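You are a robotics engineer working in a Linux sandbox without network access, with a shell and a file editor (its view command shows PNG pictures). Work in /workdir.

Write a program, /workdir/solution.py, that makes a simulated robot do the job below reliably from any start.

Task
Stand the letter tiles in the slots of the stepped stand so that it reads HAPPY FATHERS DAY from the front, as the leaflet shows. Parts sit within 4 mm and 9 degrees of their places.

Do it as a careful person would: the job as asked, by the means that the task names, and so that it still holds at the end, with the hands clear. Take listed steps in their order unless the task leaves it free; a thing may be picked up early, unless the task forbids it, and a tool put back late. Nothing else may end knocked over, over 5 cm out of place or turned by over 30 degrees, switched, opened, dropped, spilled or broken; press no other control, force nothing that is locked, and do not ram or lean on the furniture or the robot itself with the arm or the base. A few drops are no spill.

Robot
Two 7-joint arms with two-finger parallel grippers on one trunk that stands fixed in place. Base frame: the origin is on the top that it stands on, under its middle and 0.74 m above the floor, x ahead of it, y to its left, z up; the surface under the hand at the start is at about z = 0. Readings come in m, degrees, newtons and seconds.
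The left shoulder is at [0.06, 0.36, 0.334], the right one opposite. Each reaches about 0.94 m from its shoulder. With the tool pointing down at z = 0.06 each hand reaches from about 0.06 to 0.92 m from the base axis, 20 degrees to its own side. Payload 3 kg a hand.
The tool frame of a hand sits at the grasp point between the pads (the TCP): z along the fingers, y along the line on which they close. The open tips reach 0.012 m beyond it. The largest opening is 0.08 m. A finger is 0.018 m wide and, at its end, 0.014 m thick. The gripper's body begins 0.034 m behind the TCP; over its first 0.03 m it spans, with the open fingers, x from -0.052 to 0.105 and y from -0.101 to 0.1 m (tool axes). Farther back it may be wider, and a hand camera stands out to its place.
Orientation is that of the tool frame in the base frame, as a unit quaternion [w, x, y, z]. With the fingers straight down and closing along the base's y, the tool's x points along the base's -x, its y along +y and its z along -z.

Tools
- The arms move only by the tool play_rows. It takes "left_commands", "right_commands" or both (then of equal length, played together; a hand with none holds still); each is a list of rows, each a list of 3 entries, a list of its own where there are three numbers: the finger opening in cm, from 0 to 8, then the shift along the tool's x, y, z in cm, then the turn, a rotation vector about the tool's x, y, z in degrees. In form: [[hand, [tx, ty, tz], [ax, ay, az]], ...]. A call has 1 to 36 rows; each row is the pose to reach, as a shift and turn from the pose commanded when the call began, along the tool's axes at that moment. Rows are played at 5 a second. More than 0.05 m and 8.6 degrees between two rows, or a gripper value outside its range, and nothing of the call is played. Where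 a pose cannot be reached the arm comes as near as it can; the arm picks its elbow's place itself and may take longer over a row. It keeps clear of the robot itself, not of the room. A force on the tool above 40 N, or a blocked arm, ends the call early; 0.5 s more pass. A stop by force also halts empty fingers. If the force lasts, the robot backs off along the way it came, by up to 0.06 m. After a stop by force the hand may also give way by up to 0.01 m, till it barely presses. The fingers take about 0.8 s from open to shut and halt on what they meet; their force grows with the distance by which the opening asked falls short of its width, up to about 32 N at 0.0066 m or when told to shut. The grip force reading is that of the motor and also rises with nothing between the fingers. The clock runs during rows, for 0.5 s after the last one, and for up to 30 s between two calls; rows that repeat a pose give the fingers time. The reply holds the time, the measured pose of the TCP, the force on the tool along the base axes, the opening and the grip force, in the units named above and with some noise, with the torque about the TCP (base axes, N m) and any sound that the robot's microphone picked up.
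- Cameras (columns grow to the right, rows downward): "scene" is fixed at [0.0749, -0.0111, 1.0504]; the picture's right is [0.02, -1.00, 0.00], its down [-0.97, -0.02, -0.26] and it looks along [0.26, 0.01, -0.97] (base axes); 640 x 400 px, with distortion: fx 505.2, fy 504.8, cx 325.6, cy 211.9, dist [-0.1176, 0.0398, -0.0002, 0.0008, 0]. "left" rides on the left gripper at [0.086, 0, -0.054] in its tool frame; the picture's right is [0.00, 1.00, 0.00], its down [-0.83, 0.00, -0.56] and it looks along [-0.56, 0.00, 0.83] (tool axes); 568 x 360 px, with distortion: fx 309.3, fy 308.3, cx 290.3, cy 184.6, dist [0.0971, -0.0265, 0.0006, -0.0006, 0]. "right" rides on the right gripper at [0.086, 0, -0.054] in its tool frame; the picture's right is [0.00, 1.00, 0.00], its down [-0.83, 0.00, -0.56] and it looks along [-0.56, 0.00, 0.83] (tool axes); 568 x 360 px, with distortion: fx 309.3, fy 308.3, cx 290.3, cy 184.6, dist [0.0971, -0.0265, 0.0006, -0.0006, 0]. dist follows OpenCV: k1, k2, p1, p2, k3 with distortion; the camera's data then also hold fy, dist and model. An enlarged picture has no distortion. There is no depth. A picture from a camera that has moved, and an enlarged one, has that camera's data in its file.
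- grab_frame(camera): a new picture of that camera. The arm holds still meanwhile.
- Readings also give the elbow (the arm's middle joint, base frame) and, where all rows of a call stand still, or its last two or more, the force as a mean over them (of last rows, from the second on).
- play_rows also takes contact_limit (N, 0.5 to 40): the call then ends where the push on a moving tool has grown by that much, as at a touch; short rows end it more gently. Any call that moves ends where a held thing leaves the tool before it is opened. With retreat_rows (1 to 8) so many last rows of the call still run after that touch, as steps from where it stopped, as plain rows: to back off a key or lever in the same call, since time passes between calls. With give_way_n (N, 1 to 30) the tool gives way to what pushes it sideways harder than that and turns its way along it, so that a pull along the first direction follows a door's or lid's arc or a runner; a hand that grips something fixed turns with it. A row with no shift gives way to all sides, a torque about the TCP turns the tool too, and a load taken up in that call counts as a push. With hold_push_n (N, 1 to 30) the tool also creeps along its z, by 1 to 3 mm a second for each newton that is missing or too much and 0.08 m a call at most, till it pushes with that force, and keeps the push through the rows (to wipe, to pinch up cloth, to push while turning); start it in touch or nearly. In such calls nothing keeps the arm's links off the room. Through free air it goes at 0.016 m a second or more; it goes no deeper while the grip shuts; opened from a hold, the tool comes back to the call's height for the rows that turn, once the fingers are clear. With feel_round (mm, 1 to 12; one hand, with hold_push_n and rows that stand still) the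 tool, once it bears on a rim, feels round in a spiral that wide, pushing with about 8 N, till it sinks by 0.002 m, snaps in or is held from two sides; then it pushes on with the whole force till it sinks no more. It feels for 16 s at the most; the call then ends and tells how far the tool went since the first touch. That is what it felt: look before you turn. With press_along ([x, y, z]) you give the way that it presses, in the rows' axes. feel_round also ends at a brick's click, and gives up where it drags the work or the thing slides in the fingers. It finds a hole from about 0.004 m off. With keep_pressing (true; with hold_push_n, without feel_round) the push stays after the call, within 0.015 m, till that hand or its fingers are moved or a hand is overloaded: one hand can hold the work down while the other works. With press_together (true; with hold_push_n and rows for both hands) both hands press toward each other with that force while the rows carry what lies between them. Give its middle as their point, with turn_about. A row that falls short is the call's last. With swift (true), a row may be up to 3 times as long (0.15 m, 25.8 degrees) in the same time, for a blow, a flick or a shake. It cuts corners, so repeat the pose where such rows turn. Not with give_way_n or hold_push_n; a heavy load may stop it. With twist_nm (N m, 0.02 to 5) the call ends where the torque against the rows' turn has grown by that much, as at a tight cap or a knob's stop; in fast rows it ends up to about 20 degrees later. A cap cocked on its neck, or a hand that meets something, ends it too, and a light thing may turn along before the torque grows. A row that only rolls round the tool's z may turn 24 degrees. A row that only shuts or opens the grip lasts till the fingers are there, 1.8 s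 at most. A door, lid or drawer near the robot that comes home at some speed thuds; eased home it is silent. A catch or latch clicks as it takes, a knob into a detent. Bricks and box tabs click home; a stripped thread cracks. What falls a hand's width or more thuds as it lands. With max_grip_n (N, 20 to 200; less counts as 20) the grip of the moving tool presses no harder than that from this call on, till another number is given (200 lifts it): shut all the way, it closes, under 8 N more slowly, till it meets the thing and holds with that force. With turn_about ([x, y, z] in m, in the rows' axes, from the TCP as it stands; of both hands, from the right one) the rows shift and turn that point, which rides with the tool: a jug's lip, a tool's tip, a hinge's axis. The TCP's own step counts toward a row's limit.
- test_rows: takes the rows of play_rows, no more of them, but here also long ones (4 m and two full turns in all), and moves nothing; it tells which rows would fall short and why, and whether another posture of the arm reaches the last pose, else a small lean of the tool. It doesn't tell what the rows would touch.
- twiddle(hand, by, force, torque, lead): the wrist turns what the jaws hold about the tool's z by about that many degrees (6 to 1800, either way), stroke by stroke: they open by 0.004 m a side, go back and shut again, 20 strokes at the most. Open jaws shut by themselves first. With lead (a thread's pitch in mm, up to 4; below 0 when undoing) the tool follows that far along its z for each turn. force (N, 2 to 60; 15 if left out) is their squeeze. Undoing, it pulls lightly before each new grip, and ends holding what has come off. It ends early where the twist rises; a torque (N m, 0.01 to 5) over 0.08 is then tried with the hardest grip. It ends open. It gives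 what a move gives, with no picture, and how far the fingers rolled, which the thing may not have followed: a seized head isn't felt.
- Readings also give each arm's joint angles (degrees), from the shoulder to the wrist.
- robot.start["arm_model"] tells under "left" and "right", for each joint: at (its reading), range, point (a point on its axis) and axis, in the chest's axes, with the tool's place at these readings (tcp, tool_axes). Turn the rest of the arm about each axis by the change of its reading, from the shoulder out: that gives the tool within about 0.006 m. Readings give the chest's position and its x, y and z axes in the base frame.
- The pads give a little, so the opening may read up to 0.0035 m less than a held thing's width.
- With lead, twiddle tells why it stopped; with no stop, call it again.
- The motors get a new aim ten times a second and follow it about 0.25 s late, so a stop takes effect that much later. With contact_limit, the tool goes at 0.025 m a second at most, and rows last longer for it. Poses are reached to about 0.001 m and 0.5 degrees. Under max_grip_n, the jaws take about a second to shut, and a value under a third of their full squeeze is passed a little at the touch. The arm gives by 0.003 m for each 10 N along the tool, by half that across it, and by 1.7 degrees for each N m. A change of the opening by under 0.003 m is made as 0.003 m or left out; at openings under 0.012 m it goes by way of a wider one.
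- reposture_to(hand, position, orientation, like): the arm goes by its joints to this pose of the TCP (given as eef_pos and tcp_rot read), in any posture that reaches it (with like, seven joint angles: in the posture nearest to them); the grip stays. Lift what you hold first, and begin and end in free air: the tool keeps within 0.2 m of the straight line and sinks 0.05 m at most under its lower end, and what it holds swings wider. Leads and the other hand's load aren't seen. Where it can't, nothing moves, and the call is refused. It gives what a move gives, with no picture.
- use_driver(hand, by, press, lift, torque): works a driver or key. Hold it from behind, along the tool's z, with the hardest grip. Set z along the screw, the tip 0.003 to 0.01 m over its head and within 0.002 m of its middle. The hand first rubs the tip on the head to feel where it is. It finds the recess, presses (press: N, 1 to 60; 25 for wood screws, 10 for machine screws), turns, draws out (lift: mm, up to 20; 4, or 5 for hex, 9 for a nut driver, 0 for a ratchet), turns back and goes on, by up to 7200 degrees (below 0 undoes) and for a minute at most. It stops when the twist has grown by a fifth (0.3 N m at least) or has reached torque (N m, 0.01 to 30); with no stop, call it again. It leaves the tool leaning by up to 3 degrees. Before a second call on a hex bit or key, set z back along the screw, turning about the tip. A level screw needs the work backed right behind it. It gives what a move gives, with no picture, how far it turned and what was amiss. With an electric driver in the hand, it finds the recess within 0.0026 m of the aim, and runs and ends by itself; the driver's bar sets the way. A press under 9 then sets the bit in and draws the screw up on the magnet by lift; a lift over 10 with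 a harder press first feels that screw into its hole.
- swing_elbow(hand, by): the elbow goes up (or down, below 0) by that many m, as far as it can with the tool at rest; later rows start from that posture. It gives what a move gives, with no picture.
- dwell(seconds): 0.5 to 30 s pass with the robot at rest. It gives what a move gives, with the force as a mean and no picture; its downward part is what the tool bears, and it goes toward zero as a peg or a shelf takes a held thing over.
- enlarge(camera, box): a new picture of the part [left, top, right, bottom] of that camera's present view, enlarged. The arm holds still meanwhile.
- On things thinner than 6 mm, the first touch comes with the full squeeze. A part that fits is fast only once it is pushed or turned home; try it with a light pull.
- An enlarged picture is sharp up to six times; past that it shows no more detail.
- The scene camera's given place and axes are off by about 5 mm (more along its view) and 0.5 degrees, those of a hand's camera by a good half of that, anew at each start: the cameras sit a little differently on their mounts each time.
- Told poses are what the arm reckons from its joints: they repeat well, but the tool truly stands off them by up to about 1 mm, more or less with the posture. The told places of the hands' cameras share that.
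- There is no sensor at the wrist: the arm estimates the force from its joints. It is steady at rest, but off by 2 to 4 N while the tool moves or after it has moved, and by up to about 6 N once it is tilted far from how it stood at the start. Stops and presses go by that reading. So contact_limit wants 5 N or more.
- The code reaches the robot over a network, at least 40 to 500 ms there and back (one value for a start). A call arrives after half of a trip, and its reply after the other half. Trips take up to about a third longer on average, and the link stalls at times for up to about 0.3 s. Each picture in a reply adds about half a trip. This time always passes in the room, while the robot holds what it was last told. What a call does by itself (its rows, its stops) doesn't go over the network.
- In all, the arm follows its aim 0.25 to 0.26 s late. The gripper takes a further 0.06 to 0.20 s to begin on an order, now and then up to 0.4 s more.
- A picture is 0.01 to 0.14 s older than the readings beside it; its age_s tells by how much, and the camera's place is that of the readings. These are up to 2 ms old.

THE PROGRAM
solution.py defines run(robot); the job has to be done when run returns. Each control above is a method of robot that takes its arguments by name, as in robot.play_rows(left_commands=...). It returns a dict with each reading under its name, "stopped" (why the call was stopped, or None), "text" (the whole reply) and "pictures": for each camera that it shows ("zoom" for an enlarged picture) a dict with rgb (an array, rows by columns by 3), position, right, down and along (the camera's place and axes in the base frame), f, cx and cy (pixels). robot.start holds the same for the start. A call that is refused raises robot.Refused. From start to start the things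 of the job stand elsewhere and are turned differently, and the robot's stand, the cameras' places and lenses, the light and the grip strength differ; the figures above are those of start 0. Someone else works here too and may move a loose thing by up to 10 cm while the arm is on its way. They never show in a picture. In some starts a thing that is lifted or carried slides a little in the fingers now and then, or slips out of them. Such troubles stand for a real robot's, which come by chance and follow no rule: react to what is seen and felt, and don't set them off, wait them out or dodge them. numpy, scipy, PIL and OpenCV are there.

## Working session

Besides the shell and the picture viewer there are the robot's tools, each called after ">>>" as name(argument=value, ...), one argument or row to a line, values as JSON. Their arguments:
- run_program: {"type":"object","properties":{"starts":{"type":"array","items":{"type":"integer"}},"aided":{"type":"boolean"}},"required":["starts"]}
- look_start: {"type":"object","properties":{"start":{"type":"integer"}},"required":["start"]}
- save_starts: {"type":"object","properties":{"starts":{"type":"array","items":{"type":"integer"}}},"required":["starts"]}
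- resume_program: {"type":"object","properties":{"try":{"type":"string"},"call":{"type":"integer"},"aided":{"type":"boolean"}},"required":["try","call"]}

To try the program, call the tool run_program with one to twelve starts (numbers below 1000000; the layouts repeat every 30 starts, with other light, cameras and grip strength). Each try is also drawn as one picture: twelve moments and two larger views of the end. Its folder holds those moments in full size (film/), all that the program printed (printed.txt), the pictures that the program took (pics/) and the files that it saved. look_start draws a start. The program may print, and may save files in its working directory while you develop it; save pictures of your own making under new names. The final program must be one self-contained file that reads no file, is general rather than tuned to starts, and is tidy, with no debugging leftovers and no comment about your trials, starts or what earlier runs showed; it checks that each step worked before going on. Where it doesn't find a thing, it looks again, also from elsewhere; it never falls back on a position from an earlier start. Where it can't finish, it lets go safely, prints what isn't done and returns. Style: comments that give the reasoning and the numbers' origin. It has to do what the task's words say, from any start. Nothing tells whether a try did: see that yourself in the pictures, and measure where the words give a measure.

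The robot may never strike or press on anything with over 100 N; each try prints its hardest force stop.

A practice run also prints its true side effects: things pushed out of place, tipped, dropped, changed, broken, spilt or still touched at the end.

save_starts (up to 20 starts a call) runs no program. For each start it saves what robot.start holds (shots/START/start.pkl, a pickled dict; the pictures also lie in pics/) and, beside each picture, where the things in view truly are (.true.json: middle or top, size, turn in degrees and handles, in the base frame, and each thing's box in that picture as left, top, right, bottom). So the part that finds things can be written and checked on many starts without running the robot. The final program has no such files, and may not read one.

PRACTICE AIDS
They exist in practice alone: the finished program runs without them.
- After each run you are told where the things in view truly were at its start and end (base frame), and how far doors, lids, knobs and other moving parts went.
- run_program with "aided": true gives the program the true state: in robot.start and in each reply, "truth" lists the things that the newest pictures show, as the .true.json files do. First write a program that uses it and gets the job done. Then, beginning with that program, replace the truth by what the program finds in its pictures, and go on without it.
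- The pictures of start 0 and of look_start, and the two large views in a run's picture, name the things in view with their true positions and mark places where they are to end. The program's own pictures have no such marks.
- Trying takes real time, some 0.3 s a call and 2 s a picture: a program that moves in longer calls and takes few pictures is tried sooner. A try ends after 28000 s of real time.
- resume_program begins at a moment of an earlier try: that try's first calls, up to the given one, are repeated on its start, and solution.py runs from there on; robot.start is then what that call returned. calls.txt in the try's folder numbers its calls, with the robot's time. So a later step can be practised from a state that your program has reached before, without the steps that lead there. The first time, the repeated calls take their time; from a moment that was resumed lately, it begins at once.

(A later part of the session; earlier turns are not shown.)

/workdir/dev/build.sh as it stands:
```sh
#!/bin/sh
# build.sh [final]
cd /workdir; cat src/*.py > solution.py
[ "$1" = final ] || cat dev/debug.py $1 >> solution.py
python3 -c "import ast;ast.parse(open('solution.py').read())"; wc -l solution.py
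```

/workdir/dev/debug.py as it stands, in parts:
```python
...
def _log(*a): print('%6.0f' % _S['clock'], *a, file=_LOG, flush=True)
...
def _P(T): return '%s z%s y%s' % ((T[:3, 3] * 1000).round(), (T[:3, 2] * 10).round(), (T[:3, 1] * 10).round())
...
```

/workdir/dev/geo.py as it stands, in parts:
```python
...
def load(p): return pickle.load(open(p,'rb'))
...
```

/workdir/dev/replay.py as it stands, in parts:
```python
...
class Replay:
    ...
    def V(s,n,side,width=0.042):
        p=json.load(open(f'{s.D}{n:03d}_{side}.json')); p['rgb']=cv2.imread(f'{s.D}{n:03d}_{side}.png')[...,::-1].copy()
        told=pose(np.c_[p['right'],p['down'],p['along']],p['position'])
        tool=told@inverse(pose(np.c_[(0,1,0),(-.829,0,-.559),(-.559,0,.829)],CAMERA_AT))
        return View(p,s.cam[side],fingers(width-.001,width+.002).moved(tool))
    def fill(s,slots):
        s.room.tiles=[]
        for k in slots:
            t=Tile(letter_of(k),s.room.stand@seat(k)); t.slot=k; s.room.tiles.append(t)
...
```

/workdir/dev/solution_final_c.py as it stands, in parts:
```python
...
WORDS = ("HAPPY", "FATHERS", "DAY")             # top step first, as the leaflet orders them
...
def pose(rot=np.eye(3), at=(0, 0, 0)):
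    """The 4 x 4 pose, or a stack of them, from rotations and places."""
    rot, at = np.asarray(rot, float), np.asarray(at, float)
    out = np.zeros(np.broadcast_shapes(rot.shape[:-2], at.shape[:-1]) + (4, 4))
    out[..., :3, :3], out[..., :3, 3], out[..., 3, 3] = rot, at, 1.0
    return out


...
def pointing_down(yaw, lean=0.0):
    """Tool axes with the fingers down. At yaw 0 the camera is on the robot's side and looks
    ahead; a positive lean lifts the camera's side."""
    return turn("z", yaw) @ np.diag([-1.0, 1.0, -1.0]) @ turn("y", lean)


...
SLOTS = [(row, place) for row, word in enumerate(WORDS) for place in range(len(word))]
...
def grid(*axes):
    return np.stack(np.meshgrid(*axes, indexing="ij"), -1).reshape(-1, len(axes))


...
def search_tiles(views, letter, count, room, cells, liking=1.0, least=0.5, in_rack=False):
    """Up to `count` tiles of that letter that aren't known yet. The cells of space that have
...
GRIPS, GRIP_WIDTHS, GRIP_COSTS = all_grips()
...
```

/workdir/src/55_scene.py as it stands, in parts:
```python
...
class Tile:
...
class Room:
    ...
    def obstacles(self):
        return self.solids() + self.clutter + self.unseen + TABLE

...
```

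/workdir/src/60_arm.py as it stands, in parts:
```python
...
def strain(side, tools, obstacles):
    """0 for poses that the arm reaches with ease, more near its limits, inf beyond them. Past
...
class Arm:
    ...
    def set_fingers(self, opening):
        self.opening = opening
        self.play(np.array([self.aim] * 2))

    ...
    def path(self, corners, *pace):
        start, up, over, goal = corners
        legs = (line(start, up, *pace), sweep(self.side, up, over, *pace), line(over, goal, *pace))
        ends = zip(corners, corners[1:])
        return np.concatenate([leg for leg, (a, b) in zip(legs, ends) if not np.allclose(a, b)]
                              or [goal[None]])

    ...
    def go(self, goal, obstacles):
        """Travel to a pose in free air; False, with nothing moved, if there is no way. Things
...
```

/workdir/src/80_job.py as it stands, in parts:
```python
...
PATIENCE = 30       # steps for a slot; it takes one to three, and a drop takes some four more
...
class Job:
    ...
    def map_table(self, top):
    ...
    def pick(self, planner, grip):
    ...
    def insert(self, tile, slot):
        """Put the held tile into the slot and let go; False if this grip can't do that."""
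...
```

View /workdir/runs/037_start233/film.png

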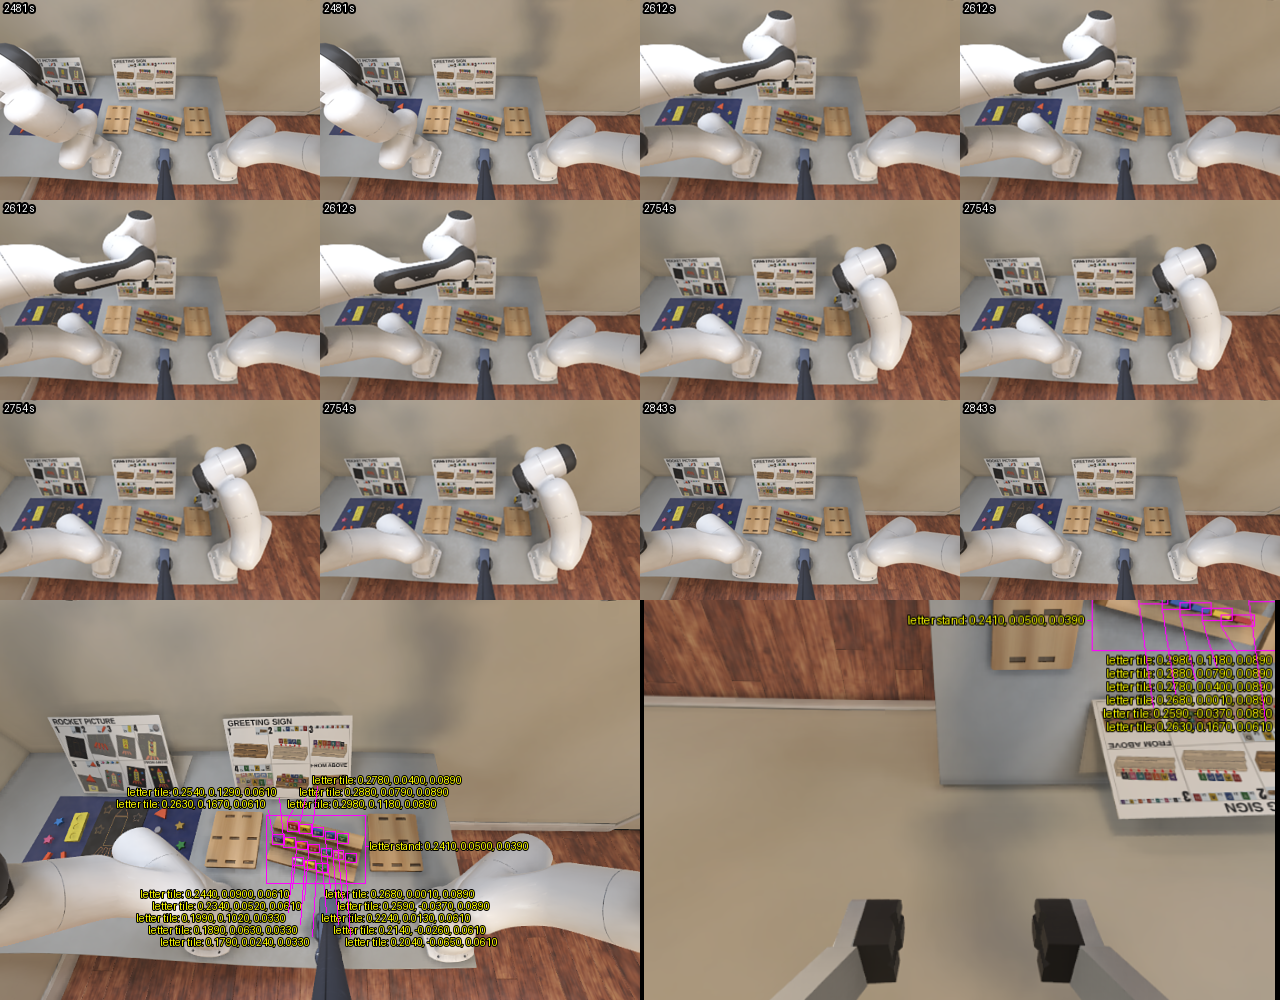

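```bash
cd /workdir && sh dev/build.sh final && cat > dev/t_fp.py <<'EOF'
import sys; sys.path.insert(0,'/workdir/dev')
from replay import *
import pickle,time
keep,stand,cams=pickle.load(open('/tmp/k.pkl','rb'))
r=Replay('035_start233',(9,17,24,28,31),(50,54,57,61,65)); room=r.room
j=Job.__new__(Job); j.room=room; j.look=lambda *a,**k: r.V(13,'right',.08); j.map_table(r.V(9,'right',.08))
r.fill([s for s in SLOTS if s!=(2,1)])
t=Tile('A',keep[(548,557,566)]); room.tiles.append(t)
for L in sorted(set(''.join(WORDS))):
    res=[]
    for tri in ((535,541),(596,601),(610,619,626)):
        vs=[r.V(n,'left',.054) for n in tri]
        cells=np.array([.3,.62,0])+grid(*[np.arange(-0.2,0.2,0.006)]*2,np.arange(0.005,0.12,0.006))
        f=search_tiles(vs,L,2,room,cells,1.,0.3)
        res.append([('%.2f'%g,(x[:3,3]*1000).round().astype(int).tolist()) for x,g in f])
    print(L,res,flush=True)
EOF
timeout 570 python3 dev/t_fp.py
```

```text
1998 solution.py
0.9921834288692027 [241.9  50.3   0. ]
1.0 [241.9  50.6   0. ]
A [[], [], []]
D [[('0.40', [296, 476, 16]), ('0.38', [242, 581, 16])], [('0.62', [460, 647, 16]), ('0.48', [251, 588, 16])], []]
E [[], [], []]
F [[], [], []]
H [[], [], []]
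P [[('0.55', [156, 762, 16]), ('0.36', [156, 717, 16])], [('0.50', [381, 748, 105]), ('0.46', [150, 782, 16])], [('0.54', [164, 677, 4])]]
R [[], [], []]
S [[('0.71', [327, 449, 83]), ('0.47', [375, 526, 114])], [('0.58', [440, 655, 94]), ('0.54', [484, 670, 33])], [('0.68', [198, 414, 22]), ('0.48', [220, 676, 16])]]
T [[], [], [('0.65', [189, 676, 50])]]
Y [[], [('0.34', [252, 524, 22])], []]
```

```bash
cd /workdir && cp solution.py dev/solution_final_d.py && sh dev/build.sh
```

```text
2085 solution.py
```

>>> run_program(
  starts=[262,263,281,275,264,266],
)

```text
start 262: the program ran to its end; ended at 984 s after 538 calls; force stops 0; side effects: none; picture: runs/038_start262/film.png
truly, at the start (base frame, m): letter stand middle [0.343, 0.039, 0.039], turned 82.0 degrees; letter tile middle [0.2, 0.268, 0.027], turned -90.0 degrees; letter tile middle [0.285, -0.251, 0.027], turned -90.0 degrees; letter tile middle [0.37, 0.361, 0.027], turned -90.0 degrees; letter tile middle [0.2, -0.22, 0.027], turned -90.0 degrees; letter tile middle [0.2, 0.33, 0.027], turned -90.0 degrees; letter tile middle [0.2, -0.158, 0.027], turned -90.0 degrees; letter tile middle [0.285, 0.268, 0.027], turned -90.0 degrees; letter tile middle [0.285, -0.189, 0.027], turned -90.0 degrees; letter tile middle [0.285, 0.33, 0.027], turned -90.0 degrees; letter tile middle [0.37, -0.189, 0.027], turned -90.0 degrees; letter tile middle [0.285, 0.392, 0.027], turned -90.0 degrees; letter tile middle [0.2, -0.282, 0.027], turned -90.0 degrees; letter tile middle [0.37, 0.299, 0.027], turned -90.0 degrees; letter tile middle [0.37, -0.251, 0.027], turned -90.0 degrees; leaflet middle [0.554, -0.06, 0.133], turned -92.0 degrees
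truly, at the end (base frame, m): letter stand middle [0.343, 0.039, 0.039], turned 82.0 degrees; letter tile middle [0.294, -0.035, 0.089], turned 82.0 degrees; letter tile middle [0.339, -0.042, 0.061], turned 82.0 degrees; letter tile middle [0.311, 0.084, 0.089], turned 82.0 degrees; letter tile middle [0.305, 0.044, 0.089], turned 82.0 degrees; letter tile middle [0.317, 0.124, 0.089], turned 82.0 degrees; letter tile middle [0.334, -0.081, 0.061], turned 82.0 degrees; letter tile middle [0.3, 0.005, 0.089], turned 82.0 degrees; letter tile middle [0.346, -0.001, 0.061], turned 82.0 degrees; letter tile middle [0.351, 0.038, 0.061], turned 81.0 degrees; letter tile middle [0.357, 0.078, 0.061], turned 81.0 degrees; letter tile middle [0.362, 0.117, 0.061], turned 82.0 degrees; letter tile middle [0.368, 0.157, 0.061], turned 82.0 degrees; letter tile middle [0.391, -0.008, 0.033], turned 80.0 degrees; letter tile middle [0.397, 0.031, 0.033], turned 82.0 degrees; letter tile middle [0.403, 0.071, 0.033], turned 81.0 degrees
The stand reads HAPPY FATHERS DAY
clock 984 cpu 80 pics 90

start 263: the program ran to its end; ended at 849 s after 481 calls; force stops 0; side effects: none; picture: runs/038_start263/film.png
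truly, at the start (base frame, m): letter stand middle [0.241, 0.05, 0.039], turned -104.0 degrees; letter tile middle [0.2, 0.268, 0.027], turned -90.0 degrees; letter tile middle [0.285, -0.251, 0.027], turned -90.0 degrees; letter tile middle [0.37, 0.361, 0.027], turned -90.0 degrees; letter tile middle [0.2, -0.22, 0.027], turned -90.0 degrees; letter tile middle [0.2, 0.33, 0.027], turned -90.0 degrees; letter tile middle [0.2, -0.158, 0.027], turned -90.0 degrees; letter tile middle [0.285, 0.268, 0.027], turned -90.0 degrees; letter tile middle [0.285, -0.189, 0.027], turned -90.0 degrees; letter tile middle [0.285, 0.33, 0.027], turned -90.0 degrees; letter tile middle [0.37, -0.189, 0.027], turned -90.0 degrees; letter tile middle [0.285, 0.392, 0.027], turned -90.0 degrees; letter tile middle [0.2, -0.282, 0.027], turned -90.0 degrees; letter tile middle [0.37, 0.299, 0.027], turned -90.0 degrees; letter tile middle [0.2, 0.392, 0.027], turned -90.0 degrees; letter tile middle [0.37, -0.251, 0.027], turned -90.0 degrees
truly, at the end (base frame, m): letter stand middle [0.241, 0.05, 0.039], turned -104.0 degrees; letter tile middle [0.298, 0.117, 0.089], turned -104.0 degrees; letter tile middle [0.288, 0.079, 0.089], turned -104.0 degrees; letter tile middle [0.278, 0.041, 0.089], turned -104.0 degrees; letter tile middle [0.269, 0.002, 0.089], turned -104.0 degrees; letter tile middle [0.258, -0.037, 0.089], turned -104.0 degrees; letter tile middle [0.263, 0.168, 0.061], turned -104.0 degrees; letter tile middle [0.254, 0.129, 0.061], turned -104.0 degrees; letter tile middle [0.244, 0.09, 0.061], turned -104.0 degrees; letter tile middle [0.234, 0.052, 0.061], turned -104.0 degrees; letter tile middle [0.224, 0.013, 0.061], turned -104.0 degrees; letter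 tile middle [0.214, -0.026, 0.061], turned -104.0 degrees; letter tile middle [0.204, -0.065, 0.061], turned -104.0 degrees; letter tile middle [0.199, 0.101, 0.033], turned -104.0 degrees; letter tile middle [0.189, 0.063, 0.033], turned -104.0 degrees; letter tile middle [0.179, 0.024, 0.033], turned -104.0 degrees
The stand reads HAPPY FATHERS DAY
clock 848 cpu 78 pics 88

start 281: the program ran to its end; ended at 1156 s after 524 calls; force stops 0; side effects: none; picture: runs/038_start281/film.png
truly, at the start (base frame, m): letter stand middle [0.27, 0.034, 0.039], turned 18.0 degrees; letter tile middle [0.2, 0.268, 0.027], turned -90.0 degrees; letter tile middle [0.285, -0.251, 0.027], turned -90.0 degrees; letter tile middle [0.37, 0.361, 0.027], turned -90.0 degrees; letter tile middle [0.2, -0.22, 0.027], turned -90.0 degrees; letter tile middle [0.2, 0.33, 0.027], turned -90.0 degrees; letter tile middle [0.2, -0.158, 0.027], turned -90.0 degrees; letter tile middle [0.285, 0.268, 0.027], turned -90.0 degrees; letter tile middle [0.285, -0.189, 0.027], turned -90.0 degrees; letter tile middle [0.285, 0.33, 0.027], turned -90.0 degrees; letter tile middle [0.37, -0.189, 0.027], turned -90.0 degrees; letter tile middle [0.285, 0.392, 0.027], turned -90.0 degrees; letter tile middle [0.2, -0.282, 0.027], turned -90.0 degrees; letter tile middle [0.37, 0.299, 0.027], turned -90.0 degrees; letter tile middle [0.2, 0.392, 0.027], turned -90.0 degrees; letter tile middle [0.37, -0.251, 0.027], turned -90.0 degrees
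truly, at the end (base frame, m): letter stand middle [0.27, 0.034, 0.039], turned 18.0 degrees; letter tile middle [0.182, 0.045, 0.089], turned 18.0 degrees; letter tile middle [0.221, 0.057, 0.089], turned 18.0 degrees; letter tile middle [0.296, 0.082, 0.089], turned 18.0 degrees; letter tile middle [0.259, 0.07, 0.089], turned 18.0 degrees; letter tile middle [0.326, -0.005, 0.033], turned 18.0 degrees; letter tile middle [0.159, -0.011, 0.061], turned 18.0 degrees; letter tile middle [0.197, 0.001, 0.061], turned 18.0 degrees; letter tile middle [0.235, 0.014, 0.061], turned 18.0 degrees; letter tile middle [0.272, 0.026, 0.061], turned 18.0 degrees; letter tile middle [0.311, 0.039, 0.061], turned 18.0 degrees; letter tile middle [0.348, 0.051, 0.061], turned 18.0 degrees; letter tile middle [0.387, 0.064, 0.061], turned 19.0 degrees; letter tile middle [0.249, -0.031, 0.033], turned 18.0 degrees; letter tile middle [0.288, -0.017, 0.033], turned 18.0 degrees; letter tile middle [0.335, 0.095, 0.089], turned 18.0 degrees
The stand reads HAPPY FATHERS DAY
clock 1156 cpu 121 pics 89

start 275: the program ran to its end; ended at 938 s after 460 calls; force stops 0; side effects: none; picture: runs/038_start275/film.png
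truly, at the start (base frame, m): letter stand middle [0.304, -0.059, 0.039], turned -17.0 degrees; letter tile middle [0.25, 0.168, 0.027], turned -90.0 degrees; letter tile middle [0.335, -0.351, 0.027], turned -90.0 degrees; letter tile middle [0.42, 0.261, 0.027], turned -90.0 degrees; letter tile middle [0.25, -0.32, 0.027], turned -90.0 degrees; letter tile middle [0.25, 0.23, 0.027], turned -90.0 degrees; letter tile middle [0.25, -0.258, 0.027], turned -90.0 degrees; letter tile middle [0.335, 0.168, 0.027], turned -90.0 degrees; letter tile middle [0.335, -0.289, 0.027], turned -90.0 degrees; letter tile middle [0.335, 0.23, 0.027], turned -90.0 degrees; letter tile middle [0.42, -0.289, 0.027], turned -90.0 degrees; letter tile middle [0.335, 0.292, 0.027], turned -90.0 degrees; letter tile middle [0.25, -0.382, 0.027], turned -90.0 degrees; letter tile middle [0.42, 0.199, 0.027], turned -90.0 degrees; letter tile middle [0.25, 0.292, 0.027], turned -90.0 degrees; letter tile middle [0.42, -0.351, 0.027], turned -90.0 degrees
truly, at the end (base frame, m): letter stand middle [0.304, -0.059, 0.039], turned -17.0 degrees; letter tile middle [0.239, 0.0, 0.089], turned -17.0 degrees; letter tile middle [0.289, -0.111, 0.033], turned -17.0 degrees; letter tile middle [0.353, -0.035, 0.089], turned -17.0 degrees; letter tile middle [0.315, -0.023, 0.089], turned -17.0 degrees; letter tile middle [0.327, -0.123, 0.033], turned -17.0 degrees; letter tile middle [0.188, -0.033, 0.061], turned -17.0 degrees; letter tile middle [0.225, -0.044, 0.061], turned -17.0 degrees; letter tile middle [0.264, -0.055, 0.061], turned -16.0 degrees; letter tile middle [0.302, -0.068, 0.061], turned -17.0 degrees; letter tile middle [0.34, -0.079, 0.061], turned -17.0 degrees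; letter tile middle [0.379, -0.09, 0.061], turned -17.0 degrees; letter tile middle [0.417, -0.102, 0.061], turned -17.0 degrees; letter tile middle [0.25, -0.099, 0.033], turned -17.0 degrees; letter tile middle [0.277, -0.012, 0.089], turned -17.0 degrees; letter tile middle [0.392, -0.046, 0.089], turned -17.0 degrees
The stand reads HAPPY FATHERS DAY
clock 938 cpu 55 pics 81

start 264: the program ran to its end; ended at 919 s after 519 calls; force stops 0; side effects: none; picture: runs/038_start264/film.png
truly, at the start (base frame, m): letter stand middle [0.378, 0.043, 0.039], turned -88.0 degrees; letter tile middle [0.25, 0.268, 0.027], turned -90.0 degrees; letter tile middle [0.335, -0.251, 0.027], turned -90.0 degrees; letter tile middle [0.42, 0.361, 0.027], turned -90.0 degrees; letter tile middle [0.25, -0.22, 0.027], turned -90.0 degrees; letter tile middle [0.25, 0.33, 0.027], turned -90.0 degrees; letter tile middle [0.25, -0.158, 0.027], turned -90.0 degrees; letter tile middle [0.335, 0.268, 0.027], turned -90.0 degrees; letter tile middle [0.335, -0.189, 0.027], turned -90.0 degrees; letter tile middle [0.335, 0.33, 0.027], turned -90.0 degrees; letter tile middle [0.42, -0.189, 0.027], turned -90.0 degrees; letter tile middle [0.335, 0.392, 0.027], turned -90.0 degrees; letter tile middle [0.25, -0.282, 0.027], turned -90.0 degrees; letter tile middle [0.42, 0.299, 0.027], turned -90.0 degrees; letter tile middle [0.25, 0.392, 0.027], turned -90.0 degrees; letter tile middle [0.42, -0.251, 0.027], turned -90.0 degrees
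truly, at the end (base frame, m): letter stand middle [0.378, 0.043, 0.039], turned -88.0 degrees; letter tile middle [0.414, 0.125, 0.089], turned -88.0 degrees; letter tile middle [0.367, 0.123, 0.061], turned -88.0 degrees; letter tile middle [0.416, 0.044, 0.089], turned -87.0 degrees; letter tile middle [0.417, 0.005, 0.089], turned -88.0 degrees; letter tile middle [0.419, -0.035, 0.089], turned -88.0 degrees; letter tile middle [0.366, 0.163, 0.061], turned -88.0 degrees; letter tile middle [0.324, 0.042, 0.033], turned -88.0 degrees; letter tile middle [0.369, 0.083, 0.061], turned -88.0 degrees; letter tile middle [0.37, 0.044, 0.061], turned -88.0 degrees; letter tile middle [0.372, 0.003, 0.061], turned -88.0 degrees; letter tile middle [0.373, -0.037, 0.061], turned -88.0 degrees; letter tile middle [0.374, -0.076, 0.061], turned -88.0 degrees; letter tile middle [0.323, 0.082, 0.033], turned -88.0 degrees; letter tile middle [0.415, 0.084, 0.089], turned -88.0 degrees; letter tile middle [0.326, 0.001, 0.033], turned -88.0 degrees
The stand reads HAPPY FATHERS DAY
clock 919 cpu 83 pics 92

start 266: the program ran to its end; ended at 798 s after 440 calls; force stops 0; side effects: none; picture: runs/038_start266/film.png
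truly, at the start (base frame, m): letter stand middle [0.369, 0.018, 0.039], turned -83.0 degrees; letter tile middle [0.25, 0.218, 0.027], turned -90.0 degrees; letter tile middle [0.335, -0.301, 0.027], turned -90.0 degrees; letter tile middle [0.42, 0.311, 0.027], turned -90.0 degrees; letter tile middle [0.25, -0.27, 0.027], turned -90.0 degrees; letter tile middle [0.25, 0.28, 0.027], turned -90.0 degrees; letter tile middle [0.25, -0.208, 0.027], turned -90.0 degrees; letter tile middle [0.335, 0.218, 0.027], turned -90.0 degrees; letter tile middle [0.335, -0.239, 0.027], turned -90.0 degrees; letter tile middle [0.335, 0.28, 0.027], turned -90.0 degrees; letter tile middle [0.42, -0.239, 0.027], turned -90.0 degrees; letter tile middle [0.335, 0.342, 0.027], turned -90.0 degrees; letter tile middle [0.25, -0.332, 0.027], turned -90.0 degrees; letter tile middle [0.42, 0.249, 0.027], turned -90.0 degrees; letter tile middle [0.25, 0.342, 0.027], turned -90.0 degrees; letter tile middle [0.42, -0.301, 0.027], turned -90.0 degrees
truly, at the end (base frame, m): letter stand middle [0.369, 0.018, 0.039], turned -83.0 degrees; letter tile middle [0.398, 0.102, 0.089], turned -83.0 degrees; letter tile middle [0.352, 0.097, 0.061], turned -83.0 degrees; letter tile middle [0.412, -0.017, 0.089], turned -83.0 degrees; letter tile middle [0.407, 0.022, 0.089], turned -83.0 degrees; letter tile middle [0.417, -0.057, 0.089], turned -83.0 degrees; letter tile middle [0.347, 0.136, 0.061], turned -83.0 degrees; letter tile middle [0.316, 0.011, 0.033], turned -83.0 degrees; letter tile middle [0.356, 0.057, 0.061], turned -83.0 degrees; letter tile middle [0.362, 0.017, 0.061], turned -83.0 degrees; letter tile middle [0.366, -0.023, 0.061], turned -83.0 degrees; letter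 tile middle [0.371, -0.062, 0.061], turned -83.0 degrees; letter tile middle [0.375, -0.102, 0.061], turned -83.0 degrees; letter tile middle [0.311, 0.052, 0.033], turned -83.0 degrees; letter tile middle [0.403, 0.062, 0.089], turned -83.0 degrees; letter tile middle [0.321, -0.028, 0.033], turned -83.0 degrees
The stand reads HAPPY FATHERS DAY
clock 797 cpu 55 pics 80
```

```bash
cd /workdir && for s in 262 263 281 275 264 266; do echo == $s; grep -h "CRAMPED\|MISHAP\|REFUSED\|SHORT\|SETTLED\|FOUND" runs/038_start$s/log.txt | cut -c1-120 | uniq -f1 | head -24; done
```

```text
== 262
== 263
   836 SETTLED A [189.  61.  34.] z[-0.  0. 10.] y[10. -2.  1.] True 
== 281
== 275
== 264
   562 SETTLED H [370.  43.  60.] z[ 0.  0. 10.] y[10.  0. -0.] True 
== 266
   335 SETTLED P [412. -18.  88.] z[ 0.  0. 10.] y[10.  1. -0.] True 
```

```bash
cd /workdir; cat dev/x_drop.py; cat dev/measure.py; cat dev/ends.py
```

```text
# dev only: let go of some tiles on the way, and once believe the stand elsewhere, to practise the recovery
_R = np.random.default_rng(int(_time.time() * 1e6) % 10000000)
_DROPS = {ORDER[k] for k in _R.choice(15, 3, replace=False)} | {ORDER[_R.choice([9, 10, 11, 14])]}
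_SHIFT = {ORDER[_R.integers(15)]}
_ins0, _go0 = Job.insert, Arm.go
def _ins(j, tile, slot):
    if slot in _DROPS: _DROPS.remove(slot); _S['drop'] = True
    elif slot in _SHIFT:
        _SHIFT.remove(slot); a = _R.uniform(0, 360); d = _R.uniform(.01, .08); s = j.room.stand
        j.room.move_stand(pose(turn('z', _R.uniform(-15, 15)) @ s[:3, :3], s[:3, 3] + turn('z', a)[:, 0] * d)); _log('SHIFT', _d(s, j.room.stand))
    return _ins0(j, tile, slot)
def _go(arm, goal, obstacles):
    c = _S.pop('drop', False) and arm.route(arm.aim, goal, obstacles, arm.shape())
    if c:
        path = sweep(arm.side, c[1], c[2], 0.02, 5); k = int(np.clip(_R.uniform(-.1, 1.25), 0, 1) * (len(path) - 1))
        arm.play(np.r_[line(c[0], c[1]), path[:k]]); _log('DROP', k, len(path), _P(arm.tool)); arm.opening = arm.grip + .012
        arm.play(np.r_[path[k:k + 2], path[min(k + 2, len(path) - 1)][None].repeat(2, 0)])
    return _go0(arm, goal, obstacles)
Job.insert, Arm.go = _ins, _go
import numpy as np,sys
sys.path.insert(0,'/workdir')
from solution import *
def check(name,txt):
    v=np.array(txt.replace(';',' ').split(),float).reshape(-1,4)
    st=pose(turn('z',v[0,3]),(v[0,0],v[0,1],0)); worst=[0,0]; used=set()
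    for L,t in zip("HAPPYFATHERSDAY",v[1:]):
        d={s:np.linalg.norm((st@seat(s))[:3,3]-t[:3]) for s in SLOTS if letter_of(s)==L}
        s=min(d,key=d.get); used.add(s)
        worst=np.maximum(worst,[d[s]*1000,abs((t[3]-v[0,3]+180)%360-180)])
    print(name,len(used),'slots, worst %.1f mm %.0f deg'%tuple(worst))
if __name__=='__main__':
    for l in sys.stdin:
        if l.strip(): check(*l.split(':'))
# ends.py RUN : sheet of the last two hand pictures (final inspection) of each try
import sys,glob,re,cv2,numpy as np
rows=[]
for d in sorted(glob.glob(f'runs/{sys.argv[1]}_start*')):
    f=sorted(glob.glob(d+'/pics/*.png'),key=lambda p:int(re.findall(r'(\d+)_',p.split('/')[-1])[0]))
    ims=[cv2.imread(p) for p in f[-2:]]
    ims=[cv2.rotate(i,cv2.ROTATE_180) if False else i for i in ims]
    ims=[cv2.resize(i[40:320,60:510],None,fx=0.85,fy=0.85,interpolation=cv2.INTER_AREA) for i in ims]
    r=np.hstack(ims); cv2.putText(r,d.split('start')[1],(5,20),0,0.7,(0,0,255),2); rows.append(r)
if len(rows)%2: rows.append(rows[0]*0)
cv2.imwrite('/tmp/ends.png',np.vstack([np.hstack(rows[i:i+2]) for i in range(0,len(rows),2)]))
```

```bash
cd /workdir && grep -H "isn't where" runs/*/printed.txt | cut -c1-140 | head -20; echo; cat runs/02[2-9]*/printed.txt runs/03[0-8]*/printed.txt | grep "letter [0-9]" | sed 's/.*letter [0-9]: //; s/ [A-Z] / X /; s/ [A-Z]$/ X/' | sort | uniq -c | sort -rn; ls -d runs/* | wc -l
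```

```text
runs/012_start0/printed.txt:DAY, letter 1: the D isn't where it was
runs/012_start0/printed.txt:HAPPY, letter 1: the H isn't where it was
runs/012_start0/printed.txt:DAY, letter 1: the D isn't where it was
runs/018_start37/printed.txt:FATHERS, letter 4: the H isn't where it was
runs/018_start42/printed.txt:FATHERS, letter 3: the T isn't where it was
runs/018_start42/printed.txt:FATHERS, letter 3: the T isn't where it was
runs/018_start42/printed.txt:FATHERS, letter 3: the T isn't where it was
runs/018_start42/printed.txt:FATHERS, letter 3: the T isn't where it was
runs/018_start42/printed.txt:DAY, letter 1: the D isn't where it was
runs/018_start42/printed.txt:DAY, letter 1: the D isn't where it was
runs/023_start135/printed.txt:HAPPY, letter 5: the Y isn't where it was

     92 the tile left the fingers
     31 the left arm has no way out
     15 the X needs another grip
     11 the hand met something on its way to the X
      7 the X isn't to be seen
      3 the X didn't stay where it was put
      2 the arm stopped on its way
      1 the fingers closed to 0 mm on the X
      1 the X isn't where it was
      1 no arm can look at that place
109
```

```bash
cd /workdir && cat > dev/x_mat.py <<'EOF'

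# dev only: let tiles fall beyond the left rack, to practise the recovery there
_R = np.random.default_rng(int(_time.time() * 1e6) % 10000000)
ORDER = [ORDER[k] for k in sorted(_R.choice(9, 4, replace=False))]; PATIENCE = 7
_DROPS = set(ORDER)
_ch0, _mv0 = Job.choose, Job.move
def _ch(j, slot):
    for t in j.room.tiles:
        if not t.handled: t.grip_costs[:, 1] = GRIP_COSTS + 5
        elif not hasattr(t, 'reset'): t.reset = 1; t.grip_costs[:, 1] = GRIP_COSTS
    return _ch0(j, slot)
def _mv(j, planner, grip, place, into):
    arm = j.arm
    if planner.slot not in _DROPS or arm.side != 'left': return _mv0(j, planner, grip, place, into)
    _DROPS.remove(planner.slot); j.pick(planner, grip)
    rack = max(j.room.racks.frames[:, :3, 3], key=lambda p: p[1])
    for _ in range(40):
        at = rack + (_R.uniform(-.06, .09), _R.uniform(.16, .25), 0); at[2] = .06
        goal = pose(pointing_down(_R.uniform(-90, 90)), at)
        if strain('left', goal[None], j.room.obstacles())[0] < 1 and arm.go(goal, j.room.obstacles()): break
    _log('DROP', _P(arm.tool)); arm.set_fingers(arm.grip + .012)
Job.choose, Job.move = _ch, _mv
EOF
sh dev/build.sh dev/x_mat.py
```

```text
2107 solution.py
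```

>>> run_program(
  starts=[0,8,53,24],
  aided=true,
)

```text
start 0: the program ran to its end; ended at 1275 s after 557 calls; force stops 0; side effects: none; picture: runs/039_start0/film.png
truly, at the start (base frame, m): letter stand middle [0.363, -0.005, 0.039], turned 83.0 degrees; letter tile middle [0.25, 0.218, 0.027], turned -90.0 degrees; letter tile middle [0.335, -0.301, 0.027], turned -90.0 degrees; letter tile middle [0.42, 0.311, 0.027], turned -90.0 degrees; letter tile middle [0.25, -0.27, 0.027], turned -90.0 degrees; letter tile middle [0.25, 0.28, 0.027], turned -90.0 degrees; letter tile middle [0.25, -0.208, 0.027], turned -90.0 degrees; letter tile middle [0.335, 0.218, 0.027], turned -90.0 degrees; letter tile middle [0.335, -0.239, 0.027], turned -90.0 degrees; letter tile middle [0.335, 0.28, 0.027], turned -90.0 degrees; letter tile middle [0.42, -0.239, 0.027], turned -90.0 degrees; letter tile middle [0.335, 0.342, 0.027], turned -90.0 degrees; letter tile middle [0.25, -0.332, 0.027], turned -90.0 degrees; letter tile middle [0.42, 0.249, 0.027], turned -90.0 degrees; letter tile middle [0.25, 0.342, 0.027], turned -90.0 degrees; letter tile middle [0.42, -0.301, 0.027], turned -90.0 degrees
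truly, at the end (base frame, m): letter stand middle [0.363, -0.005, 0.039], turned 83.0 degrees; letter tile middle [0.25, 0.218, 0.027], turned -90.0 degrees; letter tile middle [0.335, -0.301, 0.027], turned -90.0 degrees; letter tile middle [0.33, 0.039, 0.089], turned 83.0 degrees; letter tile middle [0.25, -0.27, 0.027], turned -90.0 degrees; letter tile middle [0.25, 0.28, 0.027], turned -90.0 degrees; letter tile middle [0.355, -0.125, 0.061], turned 82.0 degrees; letter tile middle [0.335, 0.218, 0.027], turned -90.0 degrees; letter tile middle [0.366, -0.046, 0.061], turned 83.0 degrees; letter tile middle [0.335, 0.28, 0.027], turned -90.0 degrees; letter tile middle [0.42, -0.239, 0.027], turned -90.0 degrees; letter tile middle [0.335, 0.342, 0.027], turned -90.0 degrees; letter tile middle [0.386, 0.113, 0.061], turned 83.0 degrees; letter tile middle [0.42, 0.249, 0.027], turned -90.0 degrees; letter tile middle [0.25, 0.342, 0.027], turned -90.0 degrees; letter tile middle [0.42, -0.301, 0.027], turned -90.0 degrees
HAPPY, letter 4: the tile left the fingers
FATHERS, letter 1: the tile left the fingers
FATHERS, letter 3: the tile left the fingers
FATHERS, letter 7: the tile left the fingers
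FATHERS, letter 1: the tile left the fingers
Not in place: H of HAPPY, A of HAPPY, P of HAPPY, Y of HAPPY, A of FATHERS, H of FATHERS, E of FATHERS, R of FATHERS, D of DAY, A of DAY, Y of DAY
clock 1275 cpu 421 pics 92

start 8: the program ran to its end; ended at 2534 s after 929 calls; force stops 0; side effects: none; picture: runs/039_start8/film.png
truly, at the start (base frame, m): letter stand middle [0.341, 0.032, 0.039], turned -54.0 degrees; letter tile middle [0.25, 0.268, 0.027], turned -90.0 degrees; letter tile middle [0.335, -0.251, 0.027], turned -90.0 degrees; letter tile middle [0.42, 0.361, 0.027], turned -90.0 degrees; letter tile middle [0.25, -0.22, 0.027], turned -90.0 degrees; letter tile middle [0.25, 0.33, 0.027], turned -90.0 degrees; letter tile middle [0.25, -0.158, 0.027], turned -90.0 degrees; letter tile middle [0.335, 0.268, 0.027], turned -90.0 degrees; letter tile middle [0.335, -0.189, 0.027], turned -90.0 degrees; letter tile middle [0.335, 0.33, 0.027], turned -90.0 degrees; letter tile middle [0.42, -0.189, 0.027], turned -90.0 degrees; letter tile middle [0.335, 0.392, 0.027], turned -90.0 degrees; letter tile middle [0.25, -0.282, 0.027], turned -90.0 degrees; letter tile middle [0.42, 0.299, 0.027], turned -90.0 degrees; letter tile middle [0.25, 0.392, 0.027], turned -90.0 degrees; letter tile middle [0.42, -0.251, 0.027], turned -90.0 degrees
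truly, at the end (base frame, m): letter stand middle [0.341, 0.032, 0.039], turned -54.0 degrees; letter tile middle [0.25, 0.268, 0.027], turned -90.0 degrees; letter tile middle [0.335, -0.251, 0.027], turned -90.0 degrees; letter tile middle [0.42, 0.361, 0.027], turned -90.0 degrees; letter tile middle [0.25, -0.22, 0.027], turned -90.0 degrees; letter tile middle [0.25, 0.33, 0.027], turned -90.0 degrees; letter tile middle [0.25, -0.158, 0.027], turned -90.0 degrees; letter tile middle [0.335, 0.268, 0.027], turned -90.0 degrees; letter tile middle [0.335, -0.189, 0.027], turned -90.0 degrees; letter tile middle [0.479, -0.257, 0.004], turned 29.0 degrees; letter tile middle [0.358, -0.005, 0.061], turned -54.0 degrees; letter tile middle [0.335, 0.392, 0.027], turned -90.0 degrees; letter tile middle [0.25, -0.282, 0.027], turned -90.0 degrees; letter tile middle [0.42, 0.299, 0.027], turned -90.0 degrees; letter tile middle [0.348, 0.087, 0.089], turned -54.0 degrees; letter tile middle [0.418, -0.011, 0.089], turned -54.0 degrees
HAPPY, letter 1: the tile left the fingers
HAPPY, letter 1: the H needs another grip
HAPPY, letter 5: the tile left the fingers
HAPPY, letter 2: the tile left the fingers
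HAPPY, letter 2: the arm stopped on its way
FATHERS, letter 5: the tile left the fingers
Not in place: H of HAPPY, P of HAPPY, P of HAPPY, F of FATHERS, A of FATHERS, T of FATHERS, H of FATHERS, R of FATHERS, S of FATHERS, D of DAY, A of DAY, Y of DAY
clock 2533 cpu 756 pics 134

start 53: the program ran to its end; ended at 735 s after 383 calls; force stops 0; side effects: none; picture: runs/039_start53/film.png
truly, at the start (base frame, m): letter stand middle [0.241, 0.05, 0.039], turned -104.0 degrees; letter tile middle [0.2, 0.268, 0.027], turned -90.0 degrees; letter tile middle [0.285, -0.251, 0.027], turned -90.0 degrees; letter tile middle [0.37, 0.361, 0.027], turned -90.0 degrees; letter tile middle [0.2, -0.22, 0.027], turned -90.0 degrees; letter tile middle [0.2, 0.33, 0.027], turned -90.0 degrees; letter tile middle [0.2, -0.158, 0.027], turned -90.0 degrees; letter tile middle [0.285, 0.268, 0.027], turned -90.0 degrees; letter tile middle [0.285, -0.189, 0.027], turned -90.0 degrees; letter tile middle [0.285, 0.33, 0.027], turned -90.0 degrees; letter tile middle [0.37, -0.189, 0.027], turned -90.0 degrees; letter tile middle [0.285, 0.392, 0.027], turned -90.0 degrees; letter tile middle [0.2, -0.282, 0.027], turned -90.0 degrees; letter tile middle [0.37, 0.299, 0.027], turned -90.0 degrees; letter tile middle [0.2, 0.392, 0.027], turned -90.0 degrees; letter tile middle [0.37, -0.251, 0.027], turned -90.0 degrees
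truly, at the end (base frame, m): letter stand middle [0.241, 0.05, 0.039], turned -104.0 degrees; letter tile middle [0.2, 0.268, 0.027], turned -90.0 degrees; letter tile middle [0.288, 0.079, 0.089], turned -104.0 degrees; letter tile middle [0.269, 0.001, 0.089], turned -104.0 degrees; letter tile middle [0.2, -0.22, 0.027], turned -90.0 degrees; letter tile middle [0.2, 0.33, 0.027], turned -90.0 degrees; letter tile middle [0.264, 0.168, 0.061], turned -104.0 degrees; letter tile middle [0.285, 0.268, 0.027], turned -90.0 degrees; letter tile middle [0.285, -0.189, 0.027], turned -90.0 degrees; letter tile middle [0.285, 0.33, 0.027], turned -90.0 degrees; letter tile middle [0.37, -0.189, 0.027], turned -90.0 degrees; letter tile middle [0.285, 0.392, 0.027], turned -90.0 degrees; letter tile middle [0.204, -0.065, 0.061], turned -105.0 degrees; letter tile middle [0.37, 0.299, 0.027], turned -90.0 degrees; letter tile middle [0.2, 0.392, 0.027], turned -90.0 degrees; letter tile middle [0.37, -0.251, 0.027], turned -90.0 degrees
HAPPY, letter 2: the tile left the fingers
HAPPY, letter 4: the tile left the fingers
FATHERS, letter 1: the tile left the fingers
FATHERS, letter 7: the tile left the fingers
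Not in place: H of HAPPY, P of HAPPY, Y of HAPPY, A of FATHERS, T of FATHERS, H of FATHERS, E of FATHERS, R of FATHERS, D of DAY, A of DAY, Y of DAY
clock 735 cpu 155 pics 67

start 24: the program ran to its end; ended at 2728 s after 1131 calls; force stops 0; side effects: none; picture: runs/039_start24/film.png
truly, at the start (base frame, m): letter stand middle [0.378, 0.043, 0.039], turned -88.0 degrees; letter tile middle [0.25, 0.268, 0.027], turned -90.0 degrees; letter tile middle [0.335, -0.251, 0.027], turned -90.0 degrees; letter tile middle [0.42, 0.361, 0.027], turned -90.0 degrees; letter tile middle [0.25, -0.22, 0.027], turned -90.0 degrees; letter tile middle [0.25, 0.33, 0.027], turned -90.0 degrees; letter tile middle [0.25, -0.158, 0.027], turned -90.0 degrees; letter tile middle [0.335, 0.268, 0.027], turned -90.0 degrees; letter tile middle [0.335, -0.189, 0.027], turned -90.0 degrees; letter tile middle [0.335, 0.33, 0.027], turned -90.0 degrees; letter tile middle [0.42, -0.189, 0.027], turned -90.0 degrees; letter tile middle [0.335, 0.392, 0.027], turned -90.0 degrees; letter tile middle [0.25, -0.282, 0.027], turned -90.0 degrees; letter tile middle [0.42, 0.299, 0.027], turned -90.0 degrees; letter tile middle [0.25, 0.392, 0.027], turned -90.0 degrees; letter tile middle [0.42, -0.251, 0.027], turned -90.0 degrees
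truly, at the end (base frame, m): letter stand middle [0.378, 0.043, 0.039], turned -88.0 degrees; letter tile middle [0.25, 0.268, 0.027], turned -90.0 degrees; letter tile middle [0.335, -0.251, 0.027], turned -90.0 degrees; letter tile middle [0.42, 0.361, 0.027], turned -90.0 degrees; letter tile middle [0.25, -0.22, 0.027], turned -90.0 degrees; letter tile middle [0.25, 0.33, 0.027], turned -90.0 degrees; letter tile middle [0.25, -0.158, 0.027], turned -90.0 degrees; letter tile middle [0.415, 0.084, 0.089], turned -88.0 degrees; letter tile middle [0.335, -0.189, 0.027], turned -90.0 degrees; letter tile middle [0.414, 0.124, 0.089], turned -88.0 degrees; letter tile middle [0.371, 0.003, 0.061], turned -88.0 degrees; letter tile middle [0.335, 0.392, 0.027], turned -90.0 degrees; letter tile middle [0.303, 0.56, 0.006], turned -25.0 degrees; letter tile middle [0.42, 0.299, 0.027], turned -90.0 degrees; letter tile middle [0.25, 0.392, 0.027], turned -90.0 degrees; letter tile middle [0.42, -0.251, 0.027], turned -90.0 degrees
HAPPY, letter 1: the tile left the fingers
HAPPY, letter 2: the tile left the fingers
HAPPY, letter 2: the arm stopped on its way
FATHERS, letter 5: the arm stopped on its way
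FATHERS, letter 7: the tile left the fingers
FATHERS, letter 7: the S isn't to be seen
HAPPY, letter 1: the H isn't where it was
Not in place: P of HAPPY, P of HAPPY, Y of HAPPY, F of FATHERS, A of FATHERS, T of FATHERS, H of FATHERS, R of FATHERS, S of FATHERS, D of DAY, A of DAY, Y of DAY
clock 2728 cpu 785 pics 183
```

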